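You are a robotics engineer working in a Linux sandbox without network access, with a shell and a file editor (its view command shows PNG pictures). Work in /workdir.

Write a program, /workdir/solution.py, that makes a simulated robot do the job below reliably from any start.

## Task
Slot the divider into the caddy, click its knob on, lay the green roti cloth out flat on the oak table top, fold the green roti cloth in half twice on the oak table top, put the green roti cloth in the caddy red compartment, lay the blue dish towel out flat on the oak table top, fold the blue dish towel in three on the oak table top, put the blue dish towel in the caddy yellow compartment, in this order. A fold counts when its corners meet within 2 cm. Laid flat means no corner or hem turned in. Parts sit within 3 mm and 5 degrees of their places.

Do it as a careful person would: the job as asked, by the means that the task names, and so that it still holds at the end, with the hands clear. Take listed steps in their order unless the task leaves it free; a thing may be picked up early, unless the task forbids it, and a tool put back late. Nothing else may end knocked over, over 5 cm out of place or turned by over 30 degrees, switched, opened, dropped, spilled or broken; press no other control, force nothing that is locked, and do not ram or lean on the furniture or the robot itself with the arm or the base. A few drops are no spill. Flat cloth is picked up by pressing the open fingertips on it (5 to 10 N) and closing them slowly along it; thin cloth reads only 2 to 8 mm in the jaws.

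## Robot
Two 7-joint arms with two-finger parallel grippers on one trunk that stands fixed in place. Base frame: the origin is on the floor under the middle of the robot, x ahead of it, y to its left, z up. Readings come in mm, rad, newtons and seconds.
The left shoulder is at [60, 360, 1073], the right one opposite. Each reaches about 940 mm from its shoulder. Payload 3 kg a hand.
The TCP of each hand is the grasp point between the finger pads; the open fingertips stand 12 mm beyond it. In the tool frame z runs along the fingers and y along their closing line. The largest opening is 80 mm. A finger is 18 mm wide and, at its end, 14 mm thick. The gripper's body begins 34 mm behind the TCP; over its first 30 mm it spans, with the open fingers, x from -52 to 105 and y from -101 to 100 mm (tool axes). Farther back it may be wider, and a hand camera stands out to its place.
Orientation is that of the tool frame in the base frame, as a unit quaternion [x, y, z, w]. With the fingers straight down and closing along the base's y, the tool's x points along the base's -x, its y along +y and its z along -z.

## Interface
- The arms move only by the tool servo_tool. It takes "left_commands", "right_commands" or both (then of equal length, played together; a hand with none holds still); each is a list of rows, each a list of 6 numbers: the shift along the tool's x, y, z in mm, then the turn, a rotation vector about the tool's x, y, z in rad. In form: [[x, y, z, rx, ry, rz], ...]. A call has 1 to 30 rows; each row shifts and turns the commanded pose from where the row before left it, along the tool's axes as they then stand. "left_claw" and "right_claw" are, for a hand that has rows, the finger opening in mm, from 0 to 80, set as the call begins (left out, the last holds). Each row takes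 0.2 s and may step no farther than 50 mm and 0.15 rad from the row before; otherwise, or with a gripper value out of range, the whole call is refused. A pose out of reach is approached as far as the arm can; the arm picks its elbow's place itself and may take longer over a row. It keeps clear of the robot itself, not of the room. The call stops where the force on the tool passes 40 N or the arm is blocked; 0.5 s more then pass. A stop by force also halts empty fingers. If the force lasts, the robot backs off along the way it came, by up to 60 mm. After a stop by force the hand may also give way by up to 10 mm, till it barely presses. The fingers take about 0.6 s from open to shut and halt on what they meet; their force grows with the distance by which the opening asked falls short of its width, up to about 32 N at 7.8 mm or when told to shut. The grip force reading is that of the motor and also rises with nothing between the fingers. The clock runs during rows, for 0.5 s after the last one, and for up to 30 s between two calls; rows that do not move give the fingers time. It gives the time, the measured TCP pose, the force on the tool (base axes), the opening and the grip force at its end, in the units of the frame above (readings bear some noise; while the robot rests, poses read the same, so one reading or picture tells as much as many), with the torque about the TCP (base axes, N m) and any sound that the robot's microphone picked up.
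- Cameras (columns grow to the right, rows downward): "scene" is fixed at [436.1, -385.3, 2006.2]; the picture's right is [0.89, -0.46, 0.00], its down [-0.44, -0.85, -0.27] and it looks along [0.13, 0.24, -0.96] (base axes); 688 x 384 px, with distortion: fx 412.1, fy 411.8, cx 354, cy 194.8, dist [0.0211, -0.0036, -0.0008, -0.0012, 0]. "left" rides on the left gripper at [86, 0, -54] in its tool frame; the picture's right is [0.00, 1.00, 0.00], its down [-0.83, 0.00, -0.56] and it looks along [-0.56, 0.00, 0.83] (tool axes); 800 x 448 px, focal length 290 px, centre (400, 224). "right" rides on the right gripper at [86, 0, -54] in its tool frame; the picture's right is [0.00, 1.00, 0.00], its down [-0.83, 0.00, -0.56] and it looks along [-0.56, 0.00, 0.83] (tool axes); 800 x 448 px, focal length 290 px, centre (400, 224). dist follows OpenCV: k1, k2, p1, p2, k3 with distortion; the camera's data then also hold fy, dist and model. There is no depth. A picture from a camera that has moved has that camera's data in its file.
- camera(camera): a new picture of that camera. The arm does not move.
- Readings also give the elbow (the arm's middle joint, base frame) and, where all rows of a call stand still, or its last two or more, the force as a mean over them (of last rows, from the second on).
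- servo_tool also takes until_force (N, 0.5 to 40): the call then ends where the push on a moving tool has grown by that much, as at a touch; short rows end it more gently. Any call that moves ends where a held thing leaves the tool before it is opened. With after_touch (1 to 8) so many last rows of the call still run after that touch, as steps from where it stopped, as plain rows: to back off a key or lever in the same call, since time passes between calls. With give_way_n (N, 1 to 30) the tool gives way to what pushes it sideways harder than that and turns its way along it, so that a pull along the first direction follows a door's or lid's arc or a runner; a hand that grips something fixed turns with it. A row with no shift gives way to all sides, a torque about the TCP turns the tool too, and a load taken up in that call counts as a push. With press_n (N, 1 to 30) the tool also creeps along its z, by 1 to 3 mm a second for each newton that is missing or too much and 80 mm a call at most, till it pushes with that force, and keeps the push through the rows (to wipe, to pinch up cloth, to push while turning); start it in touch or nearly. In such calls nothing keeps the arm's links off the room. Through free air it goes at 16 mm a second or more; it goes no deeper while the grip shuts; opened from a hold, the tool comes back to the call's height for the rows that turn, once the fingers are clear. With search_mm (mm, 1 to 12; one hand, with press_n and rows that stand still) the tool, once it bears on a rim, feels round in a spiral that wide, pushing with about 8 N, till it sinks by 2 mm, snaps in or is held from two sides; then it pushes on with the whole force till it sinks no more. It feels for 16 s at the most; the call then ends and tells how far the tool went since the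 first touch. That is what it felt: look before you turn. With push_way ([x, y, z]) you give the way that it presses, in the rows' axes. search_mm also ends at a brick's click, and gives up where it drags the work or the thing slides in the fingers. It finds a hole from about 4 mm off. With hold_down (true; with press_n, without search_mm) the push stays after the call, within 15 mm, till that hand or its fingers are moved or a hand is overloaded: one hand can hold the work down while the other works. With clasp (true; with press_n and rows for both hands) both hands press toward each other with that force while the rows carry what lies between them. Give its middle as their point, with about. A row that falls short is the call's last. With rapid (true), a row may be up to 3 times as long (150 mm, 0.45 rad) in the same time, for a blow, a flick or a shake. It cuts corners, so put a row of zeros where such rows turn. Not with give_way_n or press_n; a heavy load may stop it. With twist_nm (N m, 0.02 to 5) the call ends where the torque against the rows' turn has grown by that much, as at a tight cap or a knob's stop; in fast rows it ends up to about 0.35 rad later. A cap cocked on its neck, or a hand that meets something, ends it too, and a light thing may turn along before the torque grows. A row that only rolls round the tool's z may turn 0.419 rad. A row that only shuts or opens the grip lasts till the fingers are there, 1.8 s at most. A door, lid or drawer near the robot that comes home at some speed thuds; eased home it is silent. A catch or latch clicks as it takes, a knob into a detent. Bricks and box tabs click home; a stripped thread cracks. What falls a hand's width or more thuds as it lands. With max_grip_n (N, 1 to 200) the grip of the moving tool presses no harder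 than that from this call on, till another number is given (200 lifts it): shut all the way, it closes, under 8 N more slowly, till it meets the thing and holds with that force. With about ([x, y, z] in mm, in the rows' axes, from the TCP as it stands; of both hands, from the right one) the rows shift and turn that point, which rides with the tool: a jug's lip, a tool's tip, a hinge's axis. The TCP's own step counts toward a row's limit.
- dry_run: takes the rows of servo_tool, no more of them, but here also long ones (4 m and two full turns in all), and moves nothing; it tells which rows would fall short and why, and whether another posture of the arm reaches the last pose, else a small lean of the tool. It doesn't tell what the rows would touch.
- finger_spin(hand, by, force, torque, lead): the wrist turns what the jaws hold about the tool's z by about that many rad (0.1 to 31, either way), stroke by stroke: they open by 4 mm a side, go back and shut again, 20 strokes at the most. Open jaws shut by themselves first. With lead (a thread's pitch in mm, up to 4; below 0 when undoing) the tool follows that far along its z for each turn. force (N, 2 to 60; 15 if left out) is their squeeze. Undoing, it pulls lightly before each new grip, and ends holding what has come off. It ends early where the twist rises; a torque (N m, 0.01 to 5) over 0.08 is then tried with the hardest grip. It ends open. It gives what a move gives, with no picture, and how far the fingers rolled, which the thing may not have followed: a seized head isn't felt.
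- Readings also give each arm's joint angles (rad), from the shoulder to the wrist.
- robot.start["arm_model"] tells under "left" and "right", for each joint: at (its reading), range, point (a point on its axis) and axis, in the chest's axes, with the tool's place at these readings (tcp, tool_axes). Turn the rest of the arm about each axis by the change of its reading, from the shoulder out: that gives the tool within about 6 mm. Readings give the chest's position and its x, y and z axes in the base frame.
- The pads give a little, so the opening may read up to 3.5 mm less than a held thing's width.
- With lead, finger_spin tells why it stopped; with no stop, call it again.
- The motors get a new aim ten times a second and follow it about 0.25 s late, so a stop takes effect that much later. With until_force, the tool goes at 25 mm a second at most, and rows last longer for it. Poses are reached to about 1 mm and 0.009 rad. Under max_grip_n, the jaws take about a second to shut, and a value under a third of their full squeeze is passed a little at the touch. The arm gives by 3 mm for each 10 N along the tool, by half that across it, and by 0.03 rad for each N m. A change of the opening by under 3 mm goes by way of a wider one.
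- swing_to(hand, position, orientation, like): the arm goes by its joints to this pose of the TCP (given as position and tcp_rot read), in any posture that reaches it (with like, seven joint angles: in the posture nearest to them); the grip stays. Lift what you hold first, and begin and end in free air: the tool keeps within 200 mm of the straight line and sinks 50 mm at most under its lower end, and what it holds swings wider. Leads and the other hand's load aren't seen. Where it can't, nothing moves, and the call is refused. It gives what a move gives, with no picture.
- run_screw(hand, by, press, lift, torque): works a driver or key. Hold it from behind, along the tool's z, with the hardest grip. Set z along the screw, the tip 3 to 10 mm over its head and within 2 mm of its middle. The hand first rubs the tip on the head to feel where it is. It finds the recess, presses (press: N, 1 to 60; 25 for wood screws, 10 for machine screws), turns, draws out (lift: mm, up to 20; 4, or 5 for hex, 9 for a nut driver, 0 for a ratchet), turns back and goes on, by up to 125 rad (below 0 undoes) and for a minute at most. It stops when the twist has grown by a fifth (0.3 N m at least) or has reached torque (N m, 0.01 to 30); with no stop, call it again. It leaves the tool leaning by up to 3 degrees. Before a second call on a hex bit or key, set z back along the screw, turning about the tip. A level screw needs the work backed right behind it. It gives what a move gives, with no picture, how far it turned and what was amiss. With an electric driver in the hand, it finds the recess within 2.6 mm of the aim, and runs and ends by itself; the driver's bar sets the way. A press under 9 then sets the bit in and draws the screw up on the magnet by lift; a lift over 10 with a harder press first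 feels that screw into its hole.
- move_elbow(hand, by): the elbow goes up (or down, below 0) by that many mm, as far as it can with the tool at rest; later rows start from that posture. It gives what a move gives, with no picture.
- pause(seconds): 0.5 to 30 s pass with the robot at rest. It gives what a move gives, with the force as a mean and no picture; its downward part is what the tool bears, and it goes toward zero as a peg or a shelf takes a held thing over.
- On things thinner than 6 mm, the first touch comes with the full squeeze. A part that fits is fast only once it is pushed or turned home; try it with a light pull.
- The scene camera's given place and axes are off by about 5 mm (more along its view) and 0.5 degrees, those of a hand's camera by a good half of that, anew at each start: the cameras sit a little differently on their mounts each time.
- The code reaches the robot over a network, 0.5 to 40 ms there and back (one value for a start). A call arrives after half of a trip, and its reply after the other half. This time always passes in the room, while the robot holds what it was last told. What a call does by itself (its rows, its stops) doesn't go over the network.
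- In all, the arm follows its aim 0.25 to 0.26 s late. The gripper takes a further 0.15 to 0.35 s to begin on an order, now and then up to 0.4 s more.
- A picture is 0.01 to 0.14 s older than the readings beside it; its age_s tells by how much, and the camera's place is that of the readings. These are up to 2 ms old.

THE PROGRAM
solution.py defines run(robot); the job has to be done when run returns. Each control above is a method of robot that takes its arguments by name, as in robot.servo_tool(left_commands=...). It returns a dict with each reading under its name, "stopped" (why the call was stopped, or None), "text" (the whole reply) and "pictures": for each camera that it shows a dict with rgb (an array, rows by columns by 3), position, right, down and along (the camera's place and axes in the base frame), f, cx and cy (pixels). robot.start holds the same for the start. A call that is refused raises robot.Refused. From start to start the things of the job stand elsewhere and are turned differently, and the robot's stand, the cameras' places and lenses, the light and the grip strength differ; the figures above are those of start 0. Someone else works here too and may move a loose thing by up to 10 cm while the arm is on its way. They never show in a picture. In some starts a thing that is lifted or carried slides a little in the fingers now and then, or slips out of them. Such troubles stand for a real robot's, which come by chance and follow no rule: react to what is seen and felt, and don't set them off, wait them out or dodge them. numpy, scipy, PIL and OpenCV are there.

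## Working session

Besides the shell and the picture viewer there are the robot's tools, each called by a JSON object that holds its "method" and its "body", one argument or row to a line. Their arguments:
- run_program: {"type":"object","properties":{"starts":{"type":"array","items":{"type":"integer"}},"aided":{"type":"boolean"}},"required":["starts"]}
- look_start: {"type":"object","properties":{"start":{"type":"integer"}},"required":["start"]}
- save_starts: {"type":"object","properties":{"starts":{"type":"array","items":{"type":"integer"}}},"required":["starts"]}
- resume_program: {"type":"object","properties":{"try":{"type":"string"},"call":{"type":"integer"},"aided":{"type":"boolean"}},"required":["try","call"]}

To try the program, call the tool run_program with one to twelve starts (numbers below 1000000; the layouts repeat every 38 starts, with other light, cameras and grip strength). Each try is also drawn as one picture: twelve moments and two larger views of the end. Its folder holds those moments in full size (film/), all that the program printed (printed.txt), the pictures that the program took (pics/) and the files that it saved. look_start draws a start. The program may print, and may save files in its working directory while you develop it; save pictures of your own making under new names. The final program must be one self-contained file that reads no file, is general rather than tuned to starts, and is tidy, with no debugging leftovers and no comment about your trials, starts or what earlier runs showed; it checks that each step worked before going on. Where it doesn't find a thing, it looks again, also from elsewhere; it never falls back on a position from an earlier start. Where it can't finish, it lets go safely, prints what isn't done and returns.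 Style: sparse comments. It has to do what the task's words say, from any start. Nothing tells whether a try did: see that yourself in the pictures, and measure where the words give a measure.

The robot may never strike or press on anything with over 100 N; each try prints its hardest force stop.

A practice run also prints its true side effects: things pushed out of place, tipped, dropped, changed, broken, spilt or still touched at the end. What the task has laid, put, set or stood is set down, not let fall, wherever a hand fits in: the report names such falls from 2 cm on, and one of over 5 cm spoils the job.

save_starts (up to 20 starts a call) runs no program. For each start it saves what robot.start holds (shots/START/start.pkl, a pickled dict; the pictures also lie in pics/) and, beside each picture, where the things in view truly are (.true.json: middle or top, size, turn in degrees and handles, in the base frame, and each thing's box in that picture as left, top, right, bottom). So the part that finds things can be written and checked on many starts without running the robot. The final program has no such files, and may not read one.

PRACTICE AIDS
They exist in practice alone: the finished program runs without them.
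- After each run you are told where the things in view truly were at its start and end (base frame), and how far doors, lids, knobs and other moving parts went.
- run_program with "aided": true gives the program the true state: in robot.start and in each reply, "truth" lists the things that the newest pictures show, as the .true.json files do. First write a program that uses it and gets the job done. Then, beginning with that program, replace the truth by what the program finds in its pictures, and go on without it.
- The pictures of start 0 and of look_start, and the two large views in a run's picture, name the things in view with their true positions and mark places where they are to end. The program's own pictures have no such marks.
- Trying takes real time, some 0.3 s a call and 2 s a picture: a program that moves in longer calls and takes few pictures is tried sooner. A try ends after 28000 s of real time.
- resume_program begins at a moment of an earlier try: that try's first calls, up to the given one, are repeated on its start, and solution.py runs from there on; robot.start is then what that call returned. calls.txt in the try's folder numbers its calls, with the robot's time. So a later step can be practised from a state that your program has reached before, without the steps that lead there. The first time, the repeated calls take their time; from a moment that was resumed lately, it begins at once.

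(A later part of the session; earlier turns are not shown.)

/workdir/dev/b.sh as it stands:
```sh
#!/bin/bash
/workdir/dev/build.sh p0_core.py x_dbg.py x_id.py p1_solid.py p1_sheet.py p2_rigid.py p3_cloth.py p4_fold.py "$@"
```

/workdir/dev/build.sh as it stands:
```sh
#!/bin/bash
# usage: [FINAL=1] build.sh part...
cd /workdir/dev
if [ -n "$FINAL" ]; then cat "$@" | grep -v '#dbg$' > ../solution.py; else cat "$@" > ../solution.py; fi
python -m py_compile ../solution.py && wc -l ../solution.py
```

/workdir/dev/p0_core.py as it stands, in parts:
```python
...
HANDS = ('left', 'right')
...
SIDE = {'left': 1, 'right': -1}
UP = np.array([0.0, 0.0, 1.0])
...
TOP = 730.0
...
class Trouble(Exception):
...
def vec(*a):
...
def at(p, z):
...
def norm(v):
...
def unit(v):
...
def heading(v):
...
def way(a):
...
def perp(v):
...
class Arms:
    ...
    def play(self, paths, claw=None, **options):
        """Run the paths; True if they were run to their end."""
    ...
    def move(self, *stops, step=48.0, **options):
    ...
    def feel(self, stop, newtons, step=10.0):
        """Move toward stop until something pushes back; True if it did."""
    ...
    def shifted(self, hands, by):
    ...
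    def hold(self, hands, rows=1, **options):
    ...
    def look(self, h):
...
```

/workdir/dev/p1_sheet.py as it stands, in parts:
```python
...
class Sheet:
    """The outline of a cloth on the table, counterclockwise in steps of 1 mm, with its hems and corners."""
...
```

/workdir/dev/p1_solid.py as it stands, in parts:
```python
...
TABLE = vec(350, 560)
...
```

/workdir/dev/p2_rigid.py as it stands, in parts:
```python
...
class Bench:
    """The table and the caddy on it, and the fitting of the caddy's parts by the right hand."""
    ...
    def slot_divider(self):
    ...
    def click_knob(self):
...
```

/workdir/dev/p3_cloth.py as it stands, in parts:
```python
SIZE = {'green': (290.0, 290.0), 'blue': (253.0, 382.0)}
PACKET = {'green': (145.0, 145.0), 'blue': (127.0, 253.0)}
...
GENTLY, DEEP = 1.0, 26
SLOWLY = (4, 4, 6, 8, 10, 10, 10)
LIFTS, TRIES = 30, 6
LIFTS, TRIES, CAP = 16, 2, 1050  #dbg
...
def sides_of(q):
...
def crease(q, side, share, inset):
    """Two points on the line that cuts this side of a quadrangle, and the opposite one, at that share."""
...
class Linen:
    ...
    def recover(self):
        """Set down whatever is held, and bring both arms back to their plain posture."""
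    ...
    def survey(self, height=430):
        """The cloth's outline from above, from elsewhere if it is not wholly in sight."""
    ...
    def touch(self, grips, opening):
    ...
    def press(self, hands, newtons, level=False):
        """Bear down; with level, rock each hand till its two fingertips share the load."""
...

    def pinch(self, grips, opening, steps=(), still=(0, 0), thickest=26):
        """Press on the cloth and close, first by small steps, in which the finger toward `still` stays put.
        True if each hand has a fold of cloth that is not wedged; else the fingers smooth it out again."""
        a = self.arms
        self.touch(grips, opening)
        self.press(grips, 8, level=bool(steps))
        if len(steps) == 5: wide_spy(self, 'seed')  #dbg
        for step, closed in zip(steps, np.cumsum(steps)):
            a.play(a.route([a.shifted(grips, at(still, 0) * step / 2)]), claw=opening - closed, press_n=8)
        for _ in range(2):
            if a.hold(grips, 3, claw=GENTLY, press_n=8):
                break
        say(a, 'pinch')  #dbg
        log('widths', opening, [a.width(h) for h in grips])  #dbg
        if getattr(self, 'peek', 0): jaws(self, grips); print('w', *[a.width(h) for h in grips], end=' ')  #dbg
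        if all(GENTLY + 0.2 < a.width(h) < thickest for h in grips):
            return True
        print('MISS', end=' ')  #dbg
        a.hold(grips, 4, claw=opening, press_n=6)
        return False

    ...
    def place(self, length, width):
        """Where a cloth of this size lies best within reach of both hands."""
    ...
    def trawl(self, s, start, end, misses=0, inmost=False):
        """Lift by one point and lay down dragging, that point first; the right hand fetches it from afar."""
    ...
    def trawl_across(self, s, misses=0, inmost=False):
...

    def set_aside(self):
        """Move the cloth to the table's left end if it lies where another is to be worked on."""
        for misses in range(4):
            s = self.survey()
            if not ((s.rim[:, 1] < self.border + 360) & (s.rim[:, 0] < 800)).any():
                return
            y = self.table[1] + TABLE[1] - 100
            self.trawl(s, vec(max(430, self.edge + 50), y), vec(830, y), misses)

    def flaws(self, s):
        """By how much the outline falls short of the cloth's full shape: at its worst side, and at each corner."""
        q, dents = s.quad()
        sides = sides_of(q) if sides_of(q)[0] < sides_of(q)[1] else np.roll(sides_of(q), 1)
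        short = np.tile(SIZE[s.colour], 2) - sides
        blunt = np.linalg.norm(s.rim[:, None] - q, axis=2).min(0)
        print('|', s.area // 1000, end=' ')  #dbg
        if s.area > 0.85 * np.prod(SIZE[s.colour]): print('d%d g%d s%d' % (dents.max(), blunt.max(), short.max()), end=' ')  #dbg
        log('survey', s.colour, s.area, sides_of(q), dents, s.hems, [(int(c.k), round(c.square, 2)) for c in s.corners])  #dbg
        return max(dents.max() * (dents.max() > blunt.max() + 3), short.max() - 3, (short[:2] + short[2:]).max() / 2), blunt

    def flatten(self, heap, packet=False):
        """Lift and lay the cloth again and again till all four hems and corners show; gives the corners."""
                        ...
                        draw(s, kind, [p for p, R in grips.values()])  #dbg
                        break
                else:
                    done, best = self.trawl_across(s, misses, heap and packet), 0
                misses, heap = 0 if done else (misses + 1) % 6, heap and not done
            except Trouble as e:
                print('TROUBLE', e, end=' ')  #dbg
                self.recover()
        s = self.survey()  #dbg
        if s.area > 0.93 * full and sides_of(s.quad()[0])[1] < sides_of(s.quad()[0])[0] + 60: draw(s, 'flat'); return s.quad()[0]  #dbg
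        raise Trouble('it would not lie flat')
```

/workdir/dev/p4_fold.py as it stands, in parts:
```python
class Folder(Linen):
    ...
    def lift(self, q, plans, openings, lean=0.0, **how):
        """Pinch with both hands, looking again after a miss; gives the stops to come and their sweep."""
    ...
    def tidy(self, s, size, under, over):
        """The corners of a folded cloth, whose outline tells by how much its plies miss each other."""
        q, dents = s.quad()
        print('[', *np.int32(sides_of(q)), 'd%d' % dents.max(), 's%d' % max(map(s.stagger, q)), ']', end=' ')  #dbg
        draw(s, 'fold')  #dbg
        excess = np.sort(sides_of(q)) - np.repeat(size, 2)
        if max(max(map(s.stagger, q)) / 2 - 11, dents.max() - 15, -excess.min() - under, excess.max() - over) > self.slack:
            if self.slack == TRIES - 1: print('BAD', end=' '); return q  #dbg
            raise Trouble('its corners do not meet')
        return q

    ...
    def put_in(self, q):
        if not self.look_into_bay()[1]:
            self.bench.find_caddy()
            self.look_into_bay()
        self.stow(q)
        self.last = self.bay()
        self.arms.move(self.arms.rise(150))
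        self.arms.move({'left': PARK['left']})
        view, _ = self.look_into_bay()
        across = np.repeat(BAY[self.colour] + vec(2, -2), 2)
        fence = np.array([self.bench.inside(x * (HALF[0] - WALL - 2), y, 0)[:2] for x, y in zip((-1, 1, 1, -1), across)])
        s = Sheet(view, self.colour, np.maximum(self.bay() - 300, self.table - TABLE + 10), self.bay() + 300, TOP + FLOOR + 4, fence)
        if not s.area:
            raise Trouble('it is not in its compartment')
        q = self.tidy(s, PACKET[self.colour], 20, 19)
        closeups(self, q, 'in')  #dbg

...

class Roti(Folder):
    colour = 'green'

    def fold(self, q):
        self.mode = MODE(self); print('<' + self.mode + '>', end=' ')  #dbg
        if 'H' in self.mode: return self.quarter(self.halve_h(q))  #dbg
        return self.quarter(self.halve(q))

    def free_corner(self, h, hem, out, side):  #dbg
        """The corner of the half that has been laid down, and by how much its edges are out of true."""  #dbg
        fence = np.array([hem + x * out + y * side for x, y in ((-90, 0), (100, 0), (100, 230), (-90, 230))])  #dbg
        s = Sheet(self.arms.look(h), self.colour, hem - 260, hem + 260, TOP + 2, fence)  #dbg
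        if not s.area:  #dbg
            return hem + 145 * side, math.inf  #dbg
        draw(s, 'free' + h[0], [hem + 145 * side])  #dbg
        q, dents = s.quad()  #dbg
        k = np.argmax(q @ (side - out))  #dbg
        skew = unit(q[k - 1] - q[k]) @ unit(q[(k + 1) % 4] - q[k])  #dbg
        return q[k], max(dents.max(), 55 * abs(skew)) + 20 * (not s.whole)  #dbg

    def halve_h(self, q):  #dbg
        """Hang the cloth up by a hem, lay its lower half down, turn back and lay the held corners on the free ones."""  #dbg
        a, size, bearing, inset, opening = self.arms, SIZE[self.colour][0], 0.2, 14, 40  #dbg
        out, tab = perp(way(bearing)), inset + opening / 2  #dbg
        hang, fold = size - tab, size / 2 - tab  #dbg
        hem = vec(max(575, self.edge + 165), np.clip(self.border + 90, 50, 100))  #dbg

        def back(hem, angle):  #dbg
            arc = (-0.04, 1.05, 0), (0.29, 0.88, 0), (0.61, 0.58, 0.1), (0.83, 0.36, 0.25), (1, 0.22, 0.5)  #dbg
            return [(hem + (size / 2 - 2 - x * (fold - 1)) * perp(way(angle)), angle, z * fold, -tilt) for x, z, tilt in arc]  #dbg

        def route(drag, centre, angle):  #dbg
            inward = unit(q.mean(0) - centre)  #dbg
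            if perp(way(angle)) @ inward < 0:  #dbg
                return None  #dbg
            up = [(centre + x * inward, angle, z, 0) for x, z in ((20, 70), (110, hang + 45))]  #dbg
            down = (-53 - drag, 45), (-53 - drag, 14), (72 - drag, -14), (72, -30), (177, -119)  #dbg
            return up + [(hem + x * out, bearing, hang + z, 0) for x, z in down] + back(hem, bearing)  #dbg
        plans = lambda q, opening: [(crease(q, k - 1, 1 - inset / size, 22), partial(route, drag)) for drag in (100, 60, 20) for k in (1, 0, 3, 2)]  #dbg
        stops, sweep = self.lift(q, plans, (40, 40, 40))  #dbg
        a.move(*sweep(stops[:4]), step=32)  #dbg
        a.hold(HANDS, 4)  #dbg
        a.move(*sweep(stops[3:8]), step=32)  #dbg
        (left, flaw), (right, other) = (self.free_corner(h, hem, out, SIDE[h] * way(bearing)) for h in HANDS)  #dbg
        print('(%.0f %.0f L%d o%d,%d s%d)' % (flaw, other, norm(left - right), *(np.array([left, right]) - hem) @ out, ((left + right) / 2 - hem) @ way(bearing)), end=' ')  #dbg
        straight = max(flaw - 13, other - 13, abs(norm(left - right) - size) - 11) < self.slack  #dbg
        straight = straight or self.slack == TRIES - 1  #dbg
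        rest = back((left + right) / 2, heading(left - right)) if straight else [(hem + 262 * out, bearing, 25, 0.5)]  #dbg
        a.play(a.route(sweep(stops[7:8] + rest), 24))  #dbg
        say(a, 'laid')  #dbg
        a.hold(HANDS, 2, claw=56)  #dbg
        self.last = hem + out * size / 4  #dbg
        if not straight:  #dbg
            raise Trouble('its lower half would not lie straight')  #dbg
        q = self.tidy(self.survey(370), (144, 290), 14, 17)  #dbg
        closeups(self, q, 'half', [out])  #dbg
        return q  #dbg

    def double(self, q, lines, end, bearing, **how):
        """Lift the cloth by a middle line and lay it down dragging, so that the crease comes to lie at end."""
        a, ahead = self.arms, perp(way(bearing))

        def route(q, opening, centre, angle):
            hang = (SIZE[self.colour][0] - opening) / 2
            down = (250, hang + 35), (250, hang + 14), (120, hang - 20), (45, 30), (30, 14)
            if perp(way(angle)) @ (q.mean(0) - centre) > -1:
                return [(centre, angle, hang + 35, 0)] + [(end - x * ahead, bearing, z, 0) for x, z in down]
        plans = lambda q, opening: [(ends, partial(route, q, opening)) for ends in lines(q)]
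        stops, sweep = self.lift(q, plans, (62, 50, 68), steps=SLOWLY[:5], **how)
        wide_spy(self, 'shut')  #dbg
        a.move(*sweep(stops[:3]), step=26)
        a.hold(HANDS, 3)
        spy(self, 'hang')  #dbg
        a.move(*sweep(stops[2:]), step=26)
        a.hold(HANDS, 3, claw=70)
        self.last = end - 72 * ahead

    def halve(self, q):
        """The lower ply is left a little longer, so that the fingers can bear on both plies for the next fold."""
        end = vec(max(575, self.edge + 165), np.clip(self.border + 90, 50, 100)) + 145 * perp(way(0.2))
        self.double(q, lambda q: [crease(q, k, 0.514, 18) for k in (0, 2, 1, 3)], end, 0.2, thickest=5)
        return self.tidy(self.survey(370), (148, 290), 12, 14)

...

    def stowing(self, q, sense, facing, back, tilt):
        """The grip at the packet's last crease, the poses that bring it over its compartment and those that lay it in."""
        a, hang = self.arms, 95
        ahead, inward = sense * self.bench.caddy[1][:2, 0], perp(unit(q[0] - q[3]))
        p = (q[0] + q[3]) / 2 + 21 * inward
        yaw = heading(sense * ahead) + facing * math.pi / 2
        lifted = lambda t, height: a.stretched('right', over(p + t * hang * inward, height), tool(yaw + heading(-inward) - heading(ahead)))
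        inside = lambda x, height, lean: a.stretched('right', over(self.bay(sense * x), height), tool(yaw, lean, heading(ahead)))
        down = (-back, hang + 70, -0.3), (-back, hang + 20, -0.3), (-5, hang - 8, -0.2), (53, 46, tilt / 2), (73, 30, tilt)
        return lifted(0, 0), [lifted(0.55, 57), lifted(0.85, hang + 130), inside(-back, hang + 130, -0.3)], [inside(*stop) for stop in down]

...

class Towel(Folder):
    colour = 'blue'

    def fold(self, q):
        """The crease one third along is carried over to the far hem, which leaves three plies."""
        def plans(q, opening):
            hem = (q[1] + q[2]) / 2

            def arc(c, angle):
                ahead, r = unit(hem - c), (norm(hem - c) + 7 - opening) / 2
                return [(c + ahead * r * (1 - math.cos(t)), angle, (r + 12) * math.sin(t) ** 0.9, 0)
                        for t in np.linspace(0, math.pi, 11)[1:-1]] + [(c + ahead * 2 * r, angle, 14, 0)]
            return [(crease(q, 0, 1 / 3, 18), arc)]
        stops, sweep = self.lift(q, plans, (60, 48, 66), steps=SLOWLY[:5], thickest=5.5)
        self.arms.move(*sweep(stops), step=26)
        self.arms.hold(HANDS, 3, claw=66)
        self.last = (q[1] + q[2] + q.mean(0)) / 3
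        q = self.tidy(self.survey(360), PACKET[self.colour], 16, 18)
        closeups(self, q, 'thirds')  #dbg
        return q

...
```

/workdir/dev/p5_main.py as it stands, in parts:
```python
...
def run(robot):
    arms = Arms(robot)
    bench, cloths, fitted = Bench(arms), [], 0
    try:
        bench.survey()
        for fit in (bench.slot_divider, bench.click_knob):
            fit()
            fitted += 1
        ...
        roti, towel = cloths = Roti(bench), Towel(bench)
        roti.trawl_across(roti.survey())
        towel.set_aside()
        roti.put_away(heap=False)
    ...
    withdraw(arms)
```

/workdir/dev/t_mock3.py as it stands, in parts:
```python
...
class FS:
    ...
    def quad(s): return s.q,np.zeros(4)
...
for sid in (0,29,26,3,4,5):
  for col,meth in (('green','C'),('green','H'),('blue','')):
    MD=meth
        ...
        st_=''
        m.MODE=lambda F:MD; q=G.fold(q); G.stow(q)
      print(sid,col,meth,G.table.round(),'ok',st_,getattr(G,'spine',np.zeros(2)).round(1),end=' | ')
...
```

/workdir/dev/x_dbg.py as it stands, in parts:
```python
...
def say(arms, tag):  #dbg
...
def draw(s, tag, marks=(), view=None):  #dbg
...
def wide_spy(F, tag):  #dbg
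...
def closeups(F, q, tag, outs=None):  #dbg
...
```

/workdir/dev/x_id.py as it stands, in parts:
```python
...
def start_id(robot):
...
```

```bash
cd /workdir/dev && cp p3_cloth.py old_p3_v046.py && cp p4_fold.py old_p4_v046.py && python - <<'E'
import re
s=open('p4_fold.py').read()
i=s.index("class Roti(Folder):"); j=s.index("    def stowing(self")
new='''class Roti(Folder):
    colour = 'green'

    def fold(self, q):
        return self.quarter(self.halve(q))

    def free_corner(self, h, hem, out, side):
        """The corner of the half that has been laid down, and by how much its edges are out of true."""
        fence = np.array([hem + x * out + y * side for x, y in ((-90, 0), (100, 0), (100, 230), (-90, 230))])
        s = Sheet(self.arms.look(h), self.colour, hem - 260, hem + 260, TOP + 2, fence)
        if not s.area:
            return hem + 145 * side, math.inf
        draw(s, 'free' + h[0], [hem + 145 * side])  #dbg
        q, dents = s.quad()
        k = np.argmax(q @ (side - out))
        skew = unit(q[k - 1] - q[k]) @ unit(q[(k + 1) % 4] - q[k])
        return q[k], max(dents.max(), 55 * abs(skew)) + 20 * (not s.whole)

    def halve(self, q):
        """Hang the cloth up by a hem, lay its lower half down, turn back and lay the held corners on the free ones.
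        The lower hem is left showing a little, so that the fingers can bear on both plies for the next fold."""
        a, size, bearing, inset, opening = self.arms, SIZE[self.colour][0], 0.2, 14, 40
        out, tab = perp(way(bearing)), inset + opening / 2
        hang, fold = size - tab, size / 2 - tab
        hem = vec(max(575, self.edge + 165), np.clip(self.border + 90, 50, 100))

        def back(hem, angle):
            arc = (-0.04, 1.05, 0), (0.29, 0.88, 0), (0.61, 0.58, 0.1), (0.83, 0.36, 0.25), (1, 0.22, 0.5)
            return [(hem + (size / 2 - 2 - x * (fold - 1)) * perp(way(angle)), angle, z * fold, -tilt) for x, z, tilt in arc]

        def route(drag, centre, angle):
            inward = unit(q.mean(0) - centre)
            up = [(centre + x * inward, angle, z, 0) for x, z in ((20, 70), (110, hang + 45))]
            down = (-53 - drag, 45), (-53 - drag, 14), (72 - drag, -14), (72, -30), (177, -119)
            return perp(way(angle)) @ inward > 0 and up + [(hem + x * out, bearing, hang + z, 0) for x, z in down] + back(hem, bearing)
        plans = lambda q, _: [(crease(q, k - 1, 1 - inset / size, 22), partial(route, drag)) for drag in (100, 60, 20) for k in (1, 0, 3, 2)]
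        stops, sweep = self.lift(q, plans, [opening] * 3)
        a.move(*sweep(stops[:4]), step=32)
        a.hold(HANDS, 4)
        a.move(*sweep(stops[3:8]), step=32)
        (left, flaw), (right, other) = (self.free_corner(h, hem, out, SIDE[h] * way(bearing)) for h in HANDS)
        print('(%.0f %.0f L%d o%d,%d s%d)' % (flaw, other, norm(left - right), *(np.array([left, right]) - hem) @ out, ((left + right) / 2 - hem) @ way(bearing)), end=' ')  #dbg
        straight = max(flaw - 13, other - 13, abs(norm(left - right) - size) - 11) < self.slack
        rest = back((left + right) / 2, heading(left - right)) if straight else [(hem + 262 * out, bearing, 25, 0.5)]
        a.play(a.route(sweep(stops[7:8] + rest), 24))
        say(a, 'laid')  #dbg
        a.hold(HANDS, 2, claw=56)
        self.last = hem + out * size / 4
        if not straight:
            raise Trouble('its lower half would not lie straight')
        return self.tidy(self.survey(370), (145, 290), 12, 15)

    def quarter(self, q):
        """Lift the halved cloth by its middle line and lay it down dragging."""
        a, end = self.arms, vec(max(450, self.edge + 45), self.border + 70)

        def plans(q, opening):
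            hang = (SIZE[self.colour][0] - opening) / 2
            down = (250, hang + 35), (250, hang + 14), (120, hang - 20), (45, 30), (30, 14)
            route = lambda centre, angle: [(centre, angle, hang + 35, 0)] + [(end + (x, 0), math.pi / 2, z, 0) for x, z in down]
            return [(crease(q, int(sides_of(q)[1] > sides_of(q)[0]), 0.492, 6), route)]
        lead = 14
        lead = LEAD(self); print('<%d>' % lead, end=' ')  #dbg
        stops, sweep = self.lift(q, plans, (50, 56, 44), 0.1, steps=SLOWLY[:5], thickest=6.5, lead=lead)
        a.move(*sweep(stops[:1] + [(*stops[0][:2], 14, 0)]), step=10); wide_spy(self, 'shut')  #dbg
        a.move(*sweep(stops[:3]), step=26)
        a.hold(HANDS, 3)
        a.move(*sweep(stops[2:]), step=26)
        a.hold(HANDS, 3, claw=70)
        self.last = end + (72, 0)
        s = self.survey(280)
        closeups(self, s.quad()[0], 'quarter', [vec(-1, 0), perp(way(0.2))])  #dbg
        return self.tidy(s, PACKET[self.colour], 12, 13)

'''
s=s[:i]+new+s[j:]
s=s.replace('''        if max(max(map(s.stagger, q)) / 2 - 11, dents.max() - 15, -excess.min() - under, excess.max() - over) > self.slack:
            if self.slack == TRIES - 1: print('BAD', end=' '); return q  #dbg
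''','''        stagger = max(map(s.stagger, q)) if size == PACKET['green'] else 0
        if max(stagger / 2 - 11, dents.max() - 15, -excess.min() - under, excess.max() - over) > self.slack:
''')
s=s.replace("q = self.tidy(s, PACKET[self.colour], 20, 19)\n        closeups(self, q, 'in')  #dbg","self.tidy(s, PACKET[self.colour], 20, self.spill)")
s=s.replace("class Roti(Folder):\n    colour = 'green'","class Roti(Folder):\n    colour, spill = 'green', 14")
s=s.replace("class Towel(Folder):\n    colour = 'blue'","class Towel(Folder):\n    colour, spill = 'blue', 19")
s=s.replace("        closeups(self, q, 'thirds')  #dbg\n","")
s=s.replace("        q = self.tidy(self.survey(360), PACKET[self.colour], 16, 18)\n        return q","        return self.tidy(self.survey(360), PACKET[self.colour], 16, 18)")
open('p4_fold.py','w').write(s)

s=open('p3_cloth.py').read()
old=s[s.index("    def pinch(self"):s.index("        for _ in range(2):\n            if a.hold(grips, 3, claw=GENTLY")]
new='''    def pinch(self, grips, opening, steps=(), still=(0, 0), thickest=26, lead=0):
        """Press on the cloth and close, first by small steps, in which the finger toward `still` stays put.
        With lead, the left hand first closes that far alone, so that a ridge runs out to the right one.
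        True if each hand has a fold of cloth that is not wedged; else the fingers smooth it out again."""
        a = self.arms
        self.touch(grips, opening)
        self.press(grips, 8, level=bool(steps))
        if lead:
            a.move(a.shifted(['right'], 12 * UP))
            for closed in (lead / 4, lead / 2, lead):
                a.hold(['left'], claw=opening - closed, press_n=8)
            a.feel(a.shifted(['right'], -12 * UP), 5)
            self.press(grips, 8, level=True)
        if len(steps) == 5: wide_spy(self, 'seed')  #dbg
        for step, closed in zip(steps, np.cumsum(steps)):
            claw = {'left': opening - max(closed, lead), 'right': opening - closed}
            a.play(a.route([a.shifted(grips, at(still, 0) * step / 2)]), claw=claw, press_n=8)
'''
s=s.replace(old,new)
old=s[s.index("    def set_aside(self"):s.index("    def flaws(self")]
new='''    def fetch(self):
        """Draw the cloth out across the working place."""
        try:
            self.trawl_across(self.survey())
        except Trouble:
            self.recover()

    def set_aside(self):
        """Move the cloth to the table's left end if it lies where another is to be worked on."""
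        y = self.table[1] + TABLE[1] - 100
        for misses in range(6):
            try:
                s = self.survey()
                if not ((s.rim[:, 1] < self.border + 360) & (s.rim[:, 0] < 800)).any():
                    return
                self.trawl(s, vec(max(430, self.edge + 50), y), vec(830, y), misses, inmost=misses in (2, 4))
            except Trouble:
                self.recover()

'''
s=s.replace(old,new)
s=s.replace('''        s = self.survey()  #dbg
        if s.area > 0.93 * full and sides_of(s.quad()[0])[1] < sides_of(s.quad()[0])[0] + 60: draw(s, 'flat'); return s.quad()[0]  #dbg
''','')
open('p3_cloth.py','w').write(s)
s=open('p5_main.py').read()
s=s.replace("roti.trawl_across(roti.survey())","roti.fetch()")
open('p5_main.py','w').write(s)
E
sed -n 1,60p t_opt.py
```

```text
exec(open('/workdir/dev/t_mock.py').read().split('for sid in')[0])
import cv2, lk
def view(d,n):
    f=glob.glob(d+'/k%03d_*.pkl'%n)[0]; v=m.View.__new__(m.View); v.__dict__.update(pickle.load(open(f,'rb'))); v.rgb=cv2.imread(lk.pics(d)[n-1])[:,:,::-1].copy(); return v
def surveys(d,col):
    n=0
    for l in open(d+'/log.txt'):
        if l.startswith('look'): n=int(l.split()[1])
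        if l.startswith('survey '+col): yield n
def setup(d,col):
    sid=int(d.split('start')[1])%38
    r=M(sid,[]); a=m.Arms(r); b=m.Bench(a); T={t['name']:t for t in r.start['truth']}
    c=np.array(T['linen caddy']['centre']); b.caddy=(m.at(c,m.TOP),np.eye(3)); b.table=c[:2]+[150,328]; b.holder=None
    return (m.Roti if col=="green" else m.Towel)(b)
def sheet(G,v,col):
    xy=v.hit(np.array([400,150]),732)[:2]
    return m.Sheet(v,col,np.maximum(G.table-m.TABLE+10,xy-450),np.minimum(G.table+m.TABLE-10,xy+450),732)
if __name__=='__main__':
  col=sys.argv[1]; ims=[]
  for name in sys.argv[2:]:
    d='/workdir/runs/'+name; G=setup(d,col)
    for n in surveys(d,col):
        s=sheet(G,view(d,n),col)
        if s.area>0.85*np.prod(m.SIZE[col]): continue
        o=sorted(G.options(s,14),key=lambda o:-o[0])
        im=np.ascontiguousarray(np.clip(s.img[:,:,::-1]*1.2,0,255).astype(np.uint8)); pt=lambda p:tuple(int(x) for x in p-s.lo)
        for k0,mm in s.hems: cv2.polylines(im,[np.int32((s.rim-s.lo-3*s.inward)[(k0+np.arange(mm))%len(s.rim)])],False,(0,255,255),2)
        for c in s.corners: cv2.circle(im,pt(c.point),int(4+12*c.square),(0,0,255),2)
        if o:
            for p,R in o[0][1].values(): cv2.circle(im,pt(p),9,(255,0,255),-1)
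        im=cv2.getRectSubPix(cv2.copyMakeBorder(im,300,300,300,300,0),(500,500),tuple(s.middle-s.lo+300))
        im=cv2.resize(np.ascontiguousarray(im.transpose(1,0,2)[::-1,::-1]),(215,215),interpolation=cv2.INTER_AREA)
        cv2.putText(im,'%s %d '%(name[-3:],n)+('%s %d'%(o[0][4],o[0][0]) if o else '-'),(3,210),0,0.45,(0,255,255),1); ims.append(im)
  ims+=[ims[0]*0]*(-len(ims)%9)
  cv2.imwrite('/workdir/view/a.png',np.vstack([np.hstack(ims[k:k+9]) for k in range(0,len(ims),9)]))
```

```bash
cd /workdir/dev && python - <<'E'
s=open('p3_cloth.py').read()
s=s.replace("claw = {'left': opening - max(closed, lead), 'right': opening - closed}","claw = {h: opening - closed for h in grips if h == 'right' or closed > lead}")
open('p3_cloth.py','w').write(s)
s=open('t_mock3.py').read()
s=s.replace("(('green','C'),('green','H'),('blue',''))","(('green',14),('blue',0))").replace("m.MODE=lambda F:MD","m.LEAD=lambda F:MD")
open('t_mock3.py','w').write(s)
E
cat > x_o.py <<'E'


LIFTS, TRIES, CAP = 16, 9, 900
_n = [0]
def LEAD(F):
    _n[0] += 1
    return (0, 14)[(SID + _n[0]) % 2]


def run(robot):
    global SID
    SID = start_id(robot)
    arms = Arms(robot)
    bench = Bench(arms)
    try:
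        bench.survey(); bench.slot_divider(); bench.click_knob()
        roti, towel = Roti(bench), Towel(bench)
        roti.fetch()
        towel.set_aside()
        for k in range(9):
            roti.slack = 3
            try:
                flat = roti.flatten(k > 0, k > 0)
                roti.put_in(roti.fold(flat))
                print('t%d' % arms.read['clock'])
            except Trouble as e:
                print('REDO', e, 't%d' % arms.read['clock'])
                roti.recover()
            if arms.read['clock'] > CAP - 130: break
    except Capped: print('CAP')
    except (Trouble, robot.Refused) as reason:
        print('Not done', reason)
E
./b.sh x_o.py && cd .. && timeout 500 python dev/t_mock3.py
```

```text
1709 ../solution.py
0 green 14 [680. -50.] ok  [0. 0.] | 0 blue 0 [680. -50.] ok  [0. 0.] | 
29 green 14 [780.   0.] ok  [0. 0.] | 29 blue 0 [780.   0.] ok  [0. 0.] | 
26 green 14 [580. -50.] ok  [0. 0.] | 26 blue 0 [580. -50.] ok  [0. 0.] | 
3 green 14 [730. -50.] ok  [0. 0.] | 3 blue 0 [730. -50.] ok  [0. 0.] | 
4 green 14 [630.   0.] ok  [0. 0.] | 4 blue 0 [630.   0.] ok  [0. 0.] | 
5 green 14 [630.   0.] ok  [0. 0.] | 5 blue 0 [630.   0.] ok  [0. 0.] | 
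```

{"method": "run_program", "body": {
  "starts": [331,332,333,334,335,336,337,338]
}}

```text
start 331: the program ran to its end; ended at 819 s after 424 calls; force stops 0; side effects: none; picture: runs/047_start331/film.png
truly, at the start (base frame, mm): caddy divider middle [768.0, -339.0, 767.0], turned -10.0 degrees; divider knob middle [684.0, -49.0, 742.0], turned -169.0 degrees; green roti cloth middle [471.0, 349.0, 748.0]; oak table top top [680.0, -50.0, 730.0], turned -90.0 degrees; caddy red compartment top [530.0, -467.0, 736.0], turned -90.0 degrees; blue dish towel middle [734.0, 237.0, 750.0]; caddy yellow compartment top [530.0, -280.0, 736.0], turned -90.0 degrees; linen caddy middle [530.0, -378.0, 755.0], turned -90.0 degrees; divider holder middle [768.0, -339.0, 741.0], turned -100.0 degrees
truly, at the end (base frame, mm): caddy divider middle [530.0, -370.0, 767.0], turned -90.0 degrees; divider knob middle [530.0, -370.0, 799.0], turned 164.0 degrees; green roti cloth middle [534.0, 13.0, 736.0]; oak table top top [680.0, -50.0, 730.0], turned -90.0 degrees; caddy red compartment top [529.0, -468.0, 736.0], turned -90.0 degrees; blue dish towel middle [635.0, 400.0, 739.0]; caddy yellow compartment top [530.0, -281.0, 736.0], turned -90.0 degrees; linen caddy middle [529.0, -379.0, 755.0], turned -90.0 degrees; chilli cup middle [540.0, 625.0, 753.0], turned -90.0 degrees; turmeric cup middle [625.0, 625.0, 753.0], turned -90.0 degrees; nigella cup middle [540.0, 705.0, 753.0], turned -90.0 degrees; saffron cup middle [710.0, 625.0, 753.0], turned -90.0 degrees; sumac cup middle [625.0, 705.0, 753.0], turned -90.0 degrees; divider holder middle [768.0, -339.0, 741.0], turned -101.0 degrees; cumin cup middle [710.0, 705.0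, 753.0], turned -90.0 degrees
onel onel | 28 next | 37 hem | 73 d7 g7 s47 hem | 83 d5 g6 s5 w 2.3 1.8 (4 4 L289 o-9,1 s-7) [ 292 133 293 146 d6 s0 ] <0> w 3.9 2.2 [ 144 231 217 140 d36 s0 ] REDO its corners do not meet t323
| 28 onel | 21 onel | 26 skew | 43 hem | 80 d7 g8 s9 w 2.0 2.2 (9 6 L292 o8,-13 s-5) [ 292 143 291 148 d6 s0 ] <14> w 3.0 2.5 [ 159 164 149 150 d27 s40 ] REDO its corners do not meet t556
| 23 onel | 24 skew | 18 next | 51 hem | 79 d12 g11 s17 hemX | 83 d8 g8 s2 w 2.7 1.7 (4 4 L285 o3,-15 s23) [ 292 133 277 148 d15 s16 ] <0> w 2.5 2.9 [ 163 143 146 151 d10 s14 ] REDO its corners do not meet t810

start 332: the program ran to its end; ended at 853 s after 445 calls; force stops 2, the hardest at 40 N; side effects: none; picture: runs/047_start332/film.png
truly, at the start (base frame, mm): caddy divider middle [814.0, -372.0, 767.0], turned 1.0 degrees; divider knob middle [690.0, -70.0, 742.0], turned -137.0 degrees; green roti cloth middle [476.0, 225.0, 748.0]; oak table top top [680.0, -100.0, 730.0], turned -90.0 degrees; caddy red compartment top [530.0, -517.0, 736.0], turned -90.0 degrees; blue dish towel middle [737.0, 137.0, 748.0]; caddy yellow compartment top [530.0, -330.0, 736.0], turned -90.0 degrees; linen caddy middle [530.0, -428.0, 755.0], turned -90.0 degrees; divider holder middle [814.0, -372.0, 741.0], turned -89.0 degrees
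truly, at the end (base frame, mm): caddy divider middle [529.0, -420.0, 767.0], turned -90.0 degrees; divider knob middle [529.0, -420.0, 799.0], turned -156.0 degrees; green roti cloth middle [472.0, -520.0, 740.0]; oak table top top [680.0, -100.0, 730.0], turned -90.0 degrees; caddy red compartment top [530.0, -517.0, 736.0], turned -90.0 degrees; blue dish towel middle [638.0, 362.0, 740.0]; caddy yellow compartment top [530.0, -330.0, 736.0], turned -90.0 degrees; linen caddy middle [530.0, -428.0, 755.0], turned -90.0 degrees; divider holder middle [815.0, -372.0, 741.0], turned -89.0 degrees
AGAIN onel onel | 30 MISS next | 31 next | 65 hem | 72 d18 g9 s52 hem | 73 d13 g6 s40 hem | 79 d15 g12 s9 hemX | 85 d5 g5 s4 w 1.6 2.0 (6 6 L285 o-34,5 s-25) [ 298 146 294 149 d7 s0 ] <0> w 3.9 2.4 [ 159 148 152 150 d12 s0 ] w 2.7 [ 161 151 144 144 d10 s18 ] t459
| 23 oner | 19 onel | 28 next | 52 hem | 81 d12 g10 s12 hemX | 72 d10 g10 s42 hem relax | 85 d8 g10 s3 hemX | 74 d8 g9 s48 hem | 84 d7 g4 s4 w 1.9 1.8 (7 8 L287 o-14,-18 s1) [ 292 143 294 145 d5 s0 ] <14> w 2.3 2.8 [ 152 147 150 148 d2 s0 ] w 4.3 [ 146 146 144 147 d3 s0 ] t852

start 333: the program ran to its end; ended at 913 s after 451 calls; force stops 0; side effects: roti cloth is still touched; picture: runs/047_start333/film.png
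truly, at the start (base frame, mm): caddy divider middle [901.0, -134.0, 767.0], turned 22.0 degrees; divider knob middle [792.0, -43.0, 742.0], turned -105.0 degrees; green roti cloth middle [577.0, 400.0, 749.0]; oak table top top [780.0, 0.0, 730.0], turned -90.0 degrees; caddy red compartment top [630.0, -417.0, 736.0], turned -90.0 degrees; blue dish towel middle [860.0, 339.0, 747.0]; caddy yellow compartment top [630.0, -230.0, 736.0], turned -90.0 degrees; linen caddy middle [630.0, -328.0, 755.0], turned -90.0 degrees; chilli cup middle [640.0, 675.0, 753.0], turned -90.0 degrees
truly, at the end (base frame, mm): caddy divider middle [629.0, -321.0, 767.0], turned -90.0 degrees; divider knob middle [629.0, -321.0, 799.0], turned -128.0 degrees; green roti cloth middle [629.0, 133.0, 737.0]; oak table top top [780.0, 0.0, 730.0], turned -90.0 degrees; caddy red compartment top [630.0, -418.0, 736.0], turned -90.0 degrees; blue dish towel middle [631.0, 460.0, 743.0]; caddy yellow compartment top [630.0, -231.0, 736.0], turned -90.0 degrees; divider holder middle [914.0, -127.0, 741.0], turned -69.0 degrees; linen caddy middle [630.0, -329.0, 755.0], turned -90.0 degrees
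onel onel onel | 33 skew | 28 MISS next | 29 skew | 39 hem | 84 d5 g4 s3 w 2.0 2.1 (7 2 L285 o-12,-10 s5) [ 295 142 289 145 d13 s0 ] <14> w 2.0 3.9 [ 151 147 146 146 d7 s0 ] relax w 2.7 [ 160 148 138 147 d5 s0 ] t444
| 22 oner | 17 onel | 21 next | 23 next | 30 hem | 61 hem | 82 d15 g16 s4 hemX | 82 d8 g8 s11 w 1.8 1.6 (7 2 L292 o-4,-20 s21) [ 293 146 293 146 d11 s0 ] <0> w 2.6 3.0 [ 163 156 155 152 d14 s27 ] REDO its corners do not meet t747
| 24 onel | 28 next | 36 hem | 36 next | 61 hem CAP

start 334: the program ran to its end; ended at 806 s after 395 calls; force stops 0; side effects: none; picture: runs/047_start334/film.png
truly, at the start (base frame, mm): caddy divider middle [748.0, -258.0, 767.0], turned 1.0 degrees; divider knob middle [879.0, -145.0, 742.0], turned -118.0 degrees; green roti cloth middle [508.0, 381.0, 747.0]; oak table top top [680.0, 0.0, 730.0], turned -90.0 degrees; caddy red compartment top [530.0, -417.0, 736.0], turned -90.0 degrees; blue dish towel middle [771.0, 338.0, 751.0]; divider holder middle [748.0, -258.0, 741.0], turned -89.0 degrees; linen caddy middle [530.0, -328.0, 755.0], turned -90.0 degrees
truly, at the end (base frame, mm): caddy divider middle [530.0, -319.0, 767.0], turned -90.0 degrees; divider knob middle [530.0, -319.0, 799.0], turned -133.0 degrees; green roti cloth middle [550.0, 230.0, 733.0]; oak table top top [680.0, 0.0, 730.0], turned -90.0 degrees; caddy red compartment top [530.0, -417.0, 736.0], turned -90.0 degrees; blue dish towel middle [674.0, 444.0, 737.0]; caddy yellow compartment top [530.0, -230.0, 736.0], turned -90.0 degrees; linen caddy middle [530.0, -328.0, 755.0], turned -90.0 degrees; chilli cup middle [540.0, 675.0, 753.0], turned -90.0 degrees; turmeric cup middle [625.0, 675.0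, 753.0], turned -90.0 degrees; divider holder middle [748.0, -258.0, 741.0], turned -89.0 degrees; saffron cup middle [710.0, 675.0, 753.0], turned -90.0 degrees; nigella cup middle [540.0, 755.0, 753.0], turned -90.0 degrees; sumac cup middle [625.0, 755.0, 753.0], turned -90.0 degrees; cumin cup middle [710.0, 755.0, 753.0], turned -90.0 degrees
onel onel | 34 next | 60 hem | 83 d7 g8 s4 w 2.2 1.8 (5 5 L294 o5,-8 s21) [ 291 149 294 139 d5 s0 ] <0> w 2.7 3.5 [ 148 153 151 149 d6 s0 ] w 8.7 [ 137 153 146 149 d9 s0 ] t344
| 21 oner relax | 20 oner relax | 20 onel | 21 onel | 16 onel | 27 onel | 27 MISS skew | 26 skew | 29 skew | 28 next | 57 hem | 80 d25 g23 s18 hemX | 84 d14 g15 s1 BRUSH | 85 d7 g8 s0 w 2.1 10.1 (17 3 L286 o-24,-7 s-1) REDO its lower half would not lie straight t794

start 335: the program ran to its end; ended at 772 s after 404 calls; force stops 0; side effects: none; picture: runs/047_start335/film.png
truly, at the start (base frame, mm): caddy divider middle [873.0, -155.0, 767.0], turned 29.0 degrees; divider knob middle [717.0, 80.0, 742.0], turned -37.0 degrees; green roti cloth middle [532.0, 361.0, 746.0]; oak table top top [680.0, 0.0, 730.0], turned -90.0 degrees; caddy red compartment top [530.0, -417.0, 736.0], turned -90.0 degrees; blue dish towel middle [790.0, 287.0, 750.0]; caddy yellow compartment top [530.0, -230.0, 736.0], turned -90.0 degrees; linen caddy middle [530.0, -328.0, 755.0], turned -90.0 degrees
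truly, at the end (base frame, mm): caddy divider middle [529.0, -321.0, 767.0], turned -90.0 degrees; divider knob middle [529.0, -321.0, 799.0], turned -71.0 degrees; green roti cloth middle [472.0, -421.0, 740.0]; oak table top top [680.0, 0.0, 730.0], turned -90.0 degrees; caddy red compartment top [529.0, -418.0, 736.0], turned -90.0 degrees; blue dish towel middle [730.0, 444.0, 743.0]; caddy yellow compartment top [529.0, -231.0, 736.0], turned -90.0 degrees; linen caddy middle [529.0, -329.0, 755.0], turned -90.0 degrees; chilli cup middle [540.0, 675.0, 753.0], turned -90.0 degrees; turmeric cup middle [625.0, 675.0, 753.0], turned -90.0 degrees; saffron cup middle [710.0, 675.0, 753.0], turned -90.0 degrees; nigella cup middle [540.0, 755.0, 753.0], turned -90.0 degrees; sumac cup middle [625.0, 755.0, 753.0], turned -90.0 degrees; cumin cup middle [710.0, 755.0, 753.0], turned -90.0 degrees
onel onel | 32 skew | 59 hem | 83 d4 g4 s12 hem | 82 d3 g2 s11 w 2.1 2.0 (5 3 L294 o-19,-15 s-1) [ 294 144 293 146 d5 s0 ] <14> w 2.3 2.1 [ 174 175 156 144 d19 s54 ] REDO its corners do not meet t317
| 25 onel MISS | 25 onel | 23 next | 38 MISS hem | 39 hem | 41 MISS next | 42 hem | 42 onel | 40 hem relax | 74 d17 g20 s39 hem | 81 d9 g10 s12 hemX | 83 d9 g8 s7 w 9.3 1.6 (10 6 L281 o-27,-30 s4) [ 294 139 289 146 d9 s0 ] <0> w 2.1 2.1 [ 150 158 150 146 d10 s19 ] relax w 8.0 [ 159 158 146 145 d11 s0 ] t772

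start 336: the program ran to its end; ended at 1055 s after 553 calls; force stops 0; side effects: none; picture: runs/047_start336/film.png
truly, at the start (base frame, mm): caddy divider middle [798.0, -385.0, 767.0], turned 4.0 degrees; divider knob middle [632.0, -34.0, 742.0], turned -171.0 degrees; green roti cloth middle [460.0, 285.0, 748.0]; oak table top top [680.0, -100.0, 730.0], turned -90.0 degrees; caddy red compartment top [530.0, -517.0, 736.0], turned -90.0 degrees; blue dish towel middle [683.0, 141.0, 749.0]; caddy yellow compartment top [530.0, -330.0, 736.0], turned -90.0 degrees; linen caddy middle [530.0, -428.0, 755.0], turned -90.0 degrees
truly, at the end (base frame, mm): caddy divider middle [530.0, -420.0, 767.0], turned -90.0 degrees; divider knob middle [530.0, -420.0, 799.0], turned 153.0 degrees; green roti cloth middle [535.0, -51.0, 735.0]; oak table top top [680.0, -100.0, 730.0], turned -90.0 degrees; caddy red compartment top [530.0, -518.0, 736.0], turned -90.0 degrees; blue dish towel middle [642.0, 352.0, 740.0]; caddy yellow compartment top [530.0, -331.0, 736.0], turned -90.0 degrees; linen caddy middle [530.0, -428.0, 755.0], turned -90.0 degrees; chilli cup middle [540.0, 575.0, 753.0], turned -90.0 degrees; turmeric cup middle [625.0, 575.0, 753.0], turned -90.0 degrees; nigella cup middle [540.0, 655.0, 753.0], turned -90.0 degrees; sumac cup middle [625.0, 655.0, 753.0], turned -90.0 degrees; saffron cup middle [710.0, 575.0, 753.0], turned -90.0 degrees; cumin cup middle [710.0, 655.0, 753.0], turned -90.0 degrees; divider holder middle [797.0, -385.0, 741.0], turned -86.0 degrees
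onel onel | 28 hem | 52 hem | 81 d14 g11 s11 hemX | 79 d8 g8 s18 hem relax | 82 d9 g9 s4 w 2.9 2.1 (8 8 L285 o-38,-19 s-7) [ 289 147 295 144 d4 s0 ] <0> w 2.7 10.5 MISS [ 289 145 293 145 ] w 2.6 10.6 MISS [ 290 145 282 144 ] w 2.7 3.5 [ 160 172 152 147 d24 s44 ] REDO its corners do not meet t421
| 24 onel MISS | 23 onel | 22 onel | 18 next | 42 MISS skew | 42 next | 37 next | 34 onel | 29 hem | 37 next | 57 hem | 81 d17 g16 s9 hemX | 80 d15 g19 s10 BRUSH | 81 d10 g10 s10 BRUSH | 83 d4 g6 s13 hem | 82 d7 g8 s8 w 1.6 1.8 (5 8 L284 o-7,-31 s15) [ 293 142 297 142 d3 s0 ] <14> w 2.9 9.4 MISS [ 289 144 300 145 ] w 2.5 9.8 MISS [ 290 144 296 144 ] w 3.7 3.4 [ 153 148 151 150 d4 s50 ] REDO its corners do not meet t1046

start 337: the program ran to its end; ended at 955 s after 472 calls; force stops 0; side effects: none; picture: runs/047_start337/film.png
truly, at the start (base frame, mm): caddy divider middle [765.0, -111.0, 767.0], turned 4.0 degrees; divider knob middle [565.0, 49.0, 742.0], turned -73.0 degrees; green roti cloth middle [521.0, 442.0, 749.0]; oak table top top [680.0, 50.0, 730.0], turned -90.0 degrees; caddy red compartment top [530.0, -367.0, 736.0], turned -90.0 degrees; blue dish towel middle [818.0, 300.0, 747.0]; caddy yellow compartment top [530.0, -180.0, 736.0], turned -90.0 degrees; linen caddy middle [530.0, -278.0, 755.0], turned -90.0 degrees
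truly, at the end (base frame, mm): caddy divider middle [528.0, -271.0, 767.0], turned -90.0 degrees; divider knob middle [528.0, -271.0, 799.0], turned -112.0 degrees; green roti cloth middle [557.0, 126.0, 738.0]; oak table top top [680.0, 50.0, 730.0], turned -90.0 degrees; caddy red compartment top [529.0, -368.0, 736.0], turned -90.0 degrees; blue dish towel middle [660.0, 508.0, 738.0]; caddy yellow compartment top [529.0, -181.0, 736.0], turned -90.0 degrees; linen caddy middle [529.0, -278.0, 755.0], turned -90.0 degrees; chilli cup middle [540.0, 725.0, 753.0], turned -90.0 degrees; turmeric cup middle [625.0, 725.0, 753.0], turned -90.0 degrees; saffron cup middle [710.0, 725.0, 753.0], turned -90.0 degrees; nigella cup middle [540.0, 805.0, 753.0], turned -90.0 degrees; sumac cup middle [625.0, 805.0, 753.0], turned -90.0 degrees
onel onel | 33 skew | 54 hem | 81 d15 g10 s15 hemX | 84 d5 g6 s3 w 2.0 2.1 (3 7 L287 o-23,-25 s-4) [ 293 145 294 148 d3 s0 ] <14> w 3.0 1.9 [ 150 145 149 150 d2 s0 ] relax w 4.4 [ 144 145 142 149 d4 s0 ] t368
| 22 oner | 18 onel | 29 hem | 41 hem | 82 d13 g14 s7 hemX | 68 hem | 71 d9 g11 s50 hem | 63 onel | 35 skew | 50 hem | 70 next | 79 d10 g12 s20 nextX | 72 d22 g13 s91 hem | 81 d16 g17 s15 hemX | 79 d5 g5 s13 hem | 83 d5 g5 s6 w 2.1 2.1 (6 7 L283 o-20,-20 s2) [ 289 141 294 143 d3 s0 ] <0> w 3.7 2.1 [ 213 156 144 152 d29 s43 ] REDO its corners do not meet t944

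start 338: the program ran to its end; ended at 771 s after 386 calls; force stops 0; side effects: none; picture: runs/047_start338/film.png
truly, at the start (base frame, mm): caddy divider middle [812.0, -252.0, 767.0], turned -14.0 degrees; divider knob middle [733.0, 134.0, 742.0], turned 81.0 degrees; green roti cloth middle [531.0, 361.0, 748.0]; oak table top top [730.0, 50.0, 730.0], turned -90.0 degrees; caddy red compartment top [580.0, -367.0, 736.0], turned -90.0 degrees; blue dish towel middle [772.0, 325.0, 749.0]; caddy yellow compartment top [580.0, -180.0, 736.0], turned -90.0 degrees; linen caddy middle [580.0, -278.0, 755.0], turned -90.0 degrees
truly, at the end (base frame, mm): caddy divider middle [581.0, -268.0, 767.0], turned -90.0 degrees; divider knob middle [581.0, -268.0, 799.0], turned 44.0 degrees; green roti cloth middle [559.0, 124.0, 736.0]; oak table top top [730.0, 50.0, 730.0], turned -90.0 degrees; caddy red compartment top [580.0, -366.0, 736.0], turned -90.0 degrees; blue dish towel middle [638.0, 505.0, 741.0]; caddy yellow compartment top [580.0, -179.0, 736.0], turned -90.0 degrees; linen caddy middle [580.0, -277.0, 755.0], turned -90.0 degrees; divider holder middle [813.0, -252.0, 741.0], turned -103.0 degrees
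RETRY onel relax onel | 39 next | 29 onel | 33 skew | 33 hem | 73 d38 g45 s32 hem | 80 d20 g27 s10 skewX | 50 hem | 79 d4 g4 s15 hem | 82 d24 g31 s7 hemX | 75 d6 g6 s47 hem | 81 d9 g8 s10 w 1.8 1.6 (5 7 L273 o-10,-34 s22) REDO its lower half would not lie straight t521
| 82 d14 g15 s3 hemX | 77 d15 g13 s48 hem | 79 d17 g15 s18 hemX | 71 hem | 83 d14 g9 s9 hem | 83 d11 g9 s6 w 1.9 2.7 (5 5 L284 o-11,-11 s2) [ 294 148 294 144 d6 s0 ] <0> w 2.5 2.2 [ 140 201 196 142 d34 s0 ] REDO its corners do not meet t761
```

```bash
cd /workdir && python dev/t_pk.py green 047_
```

```text
(no output)
```

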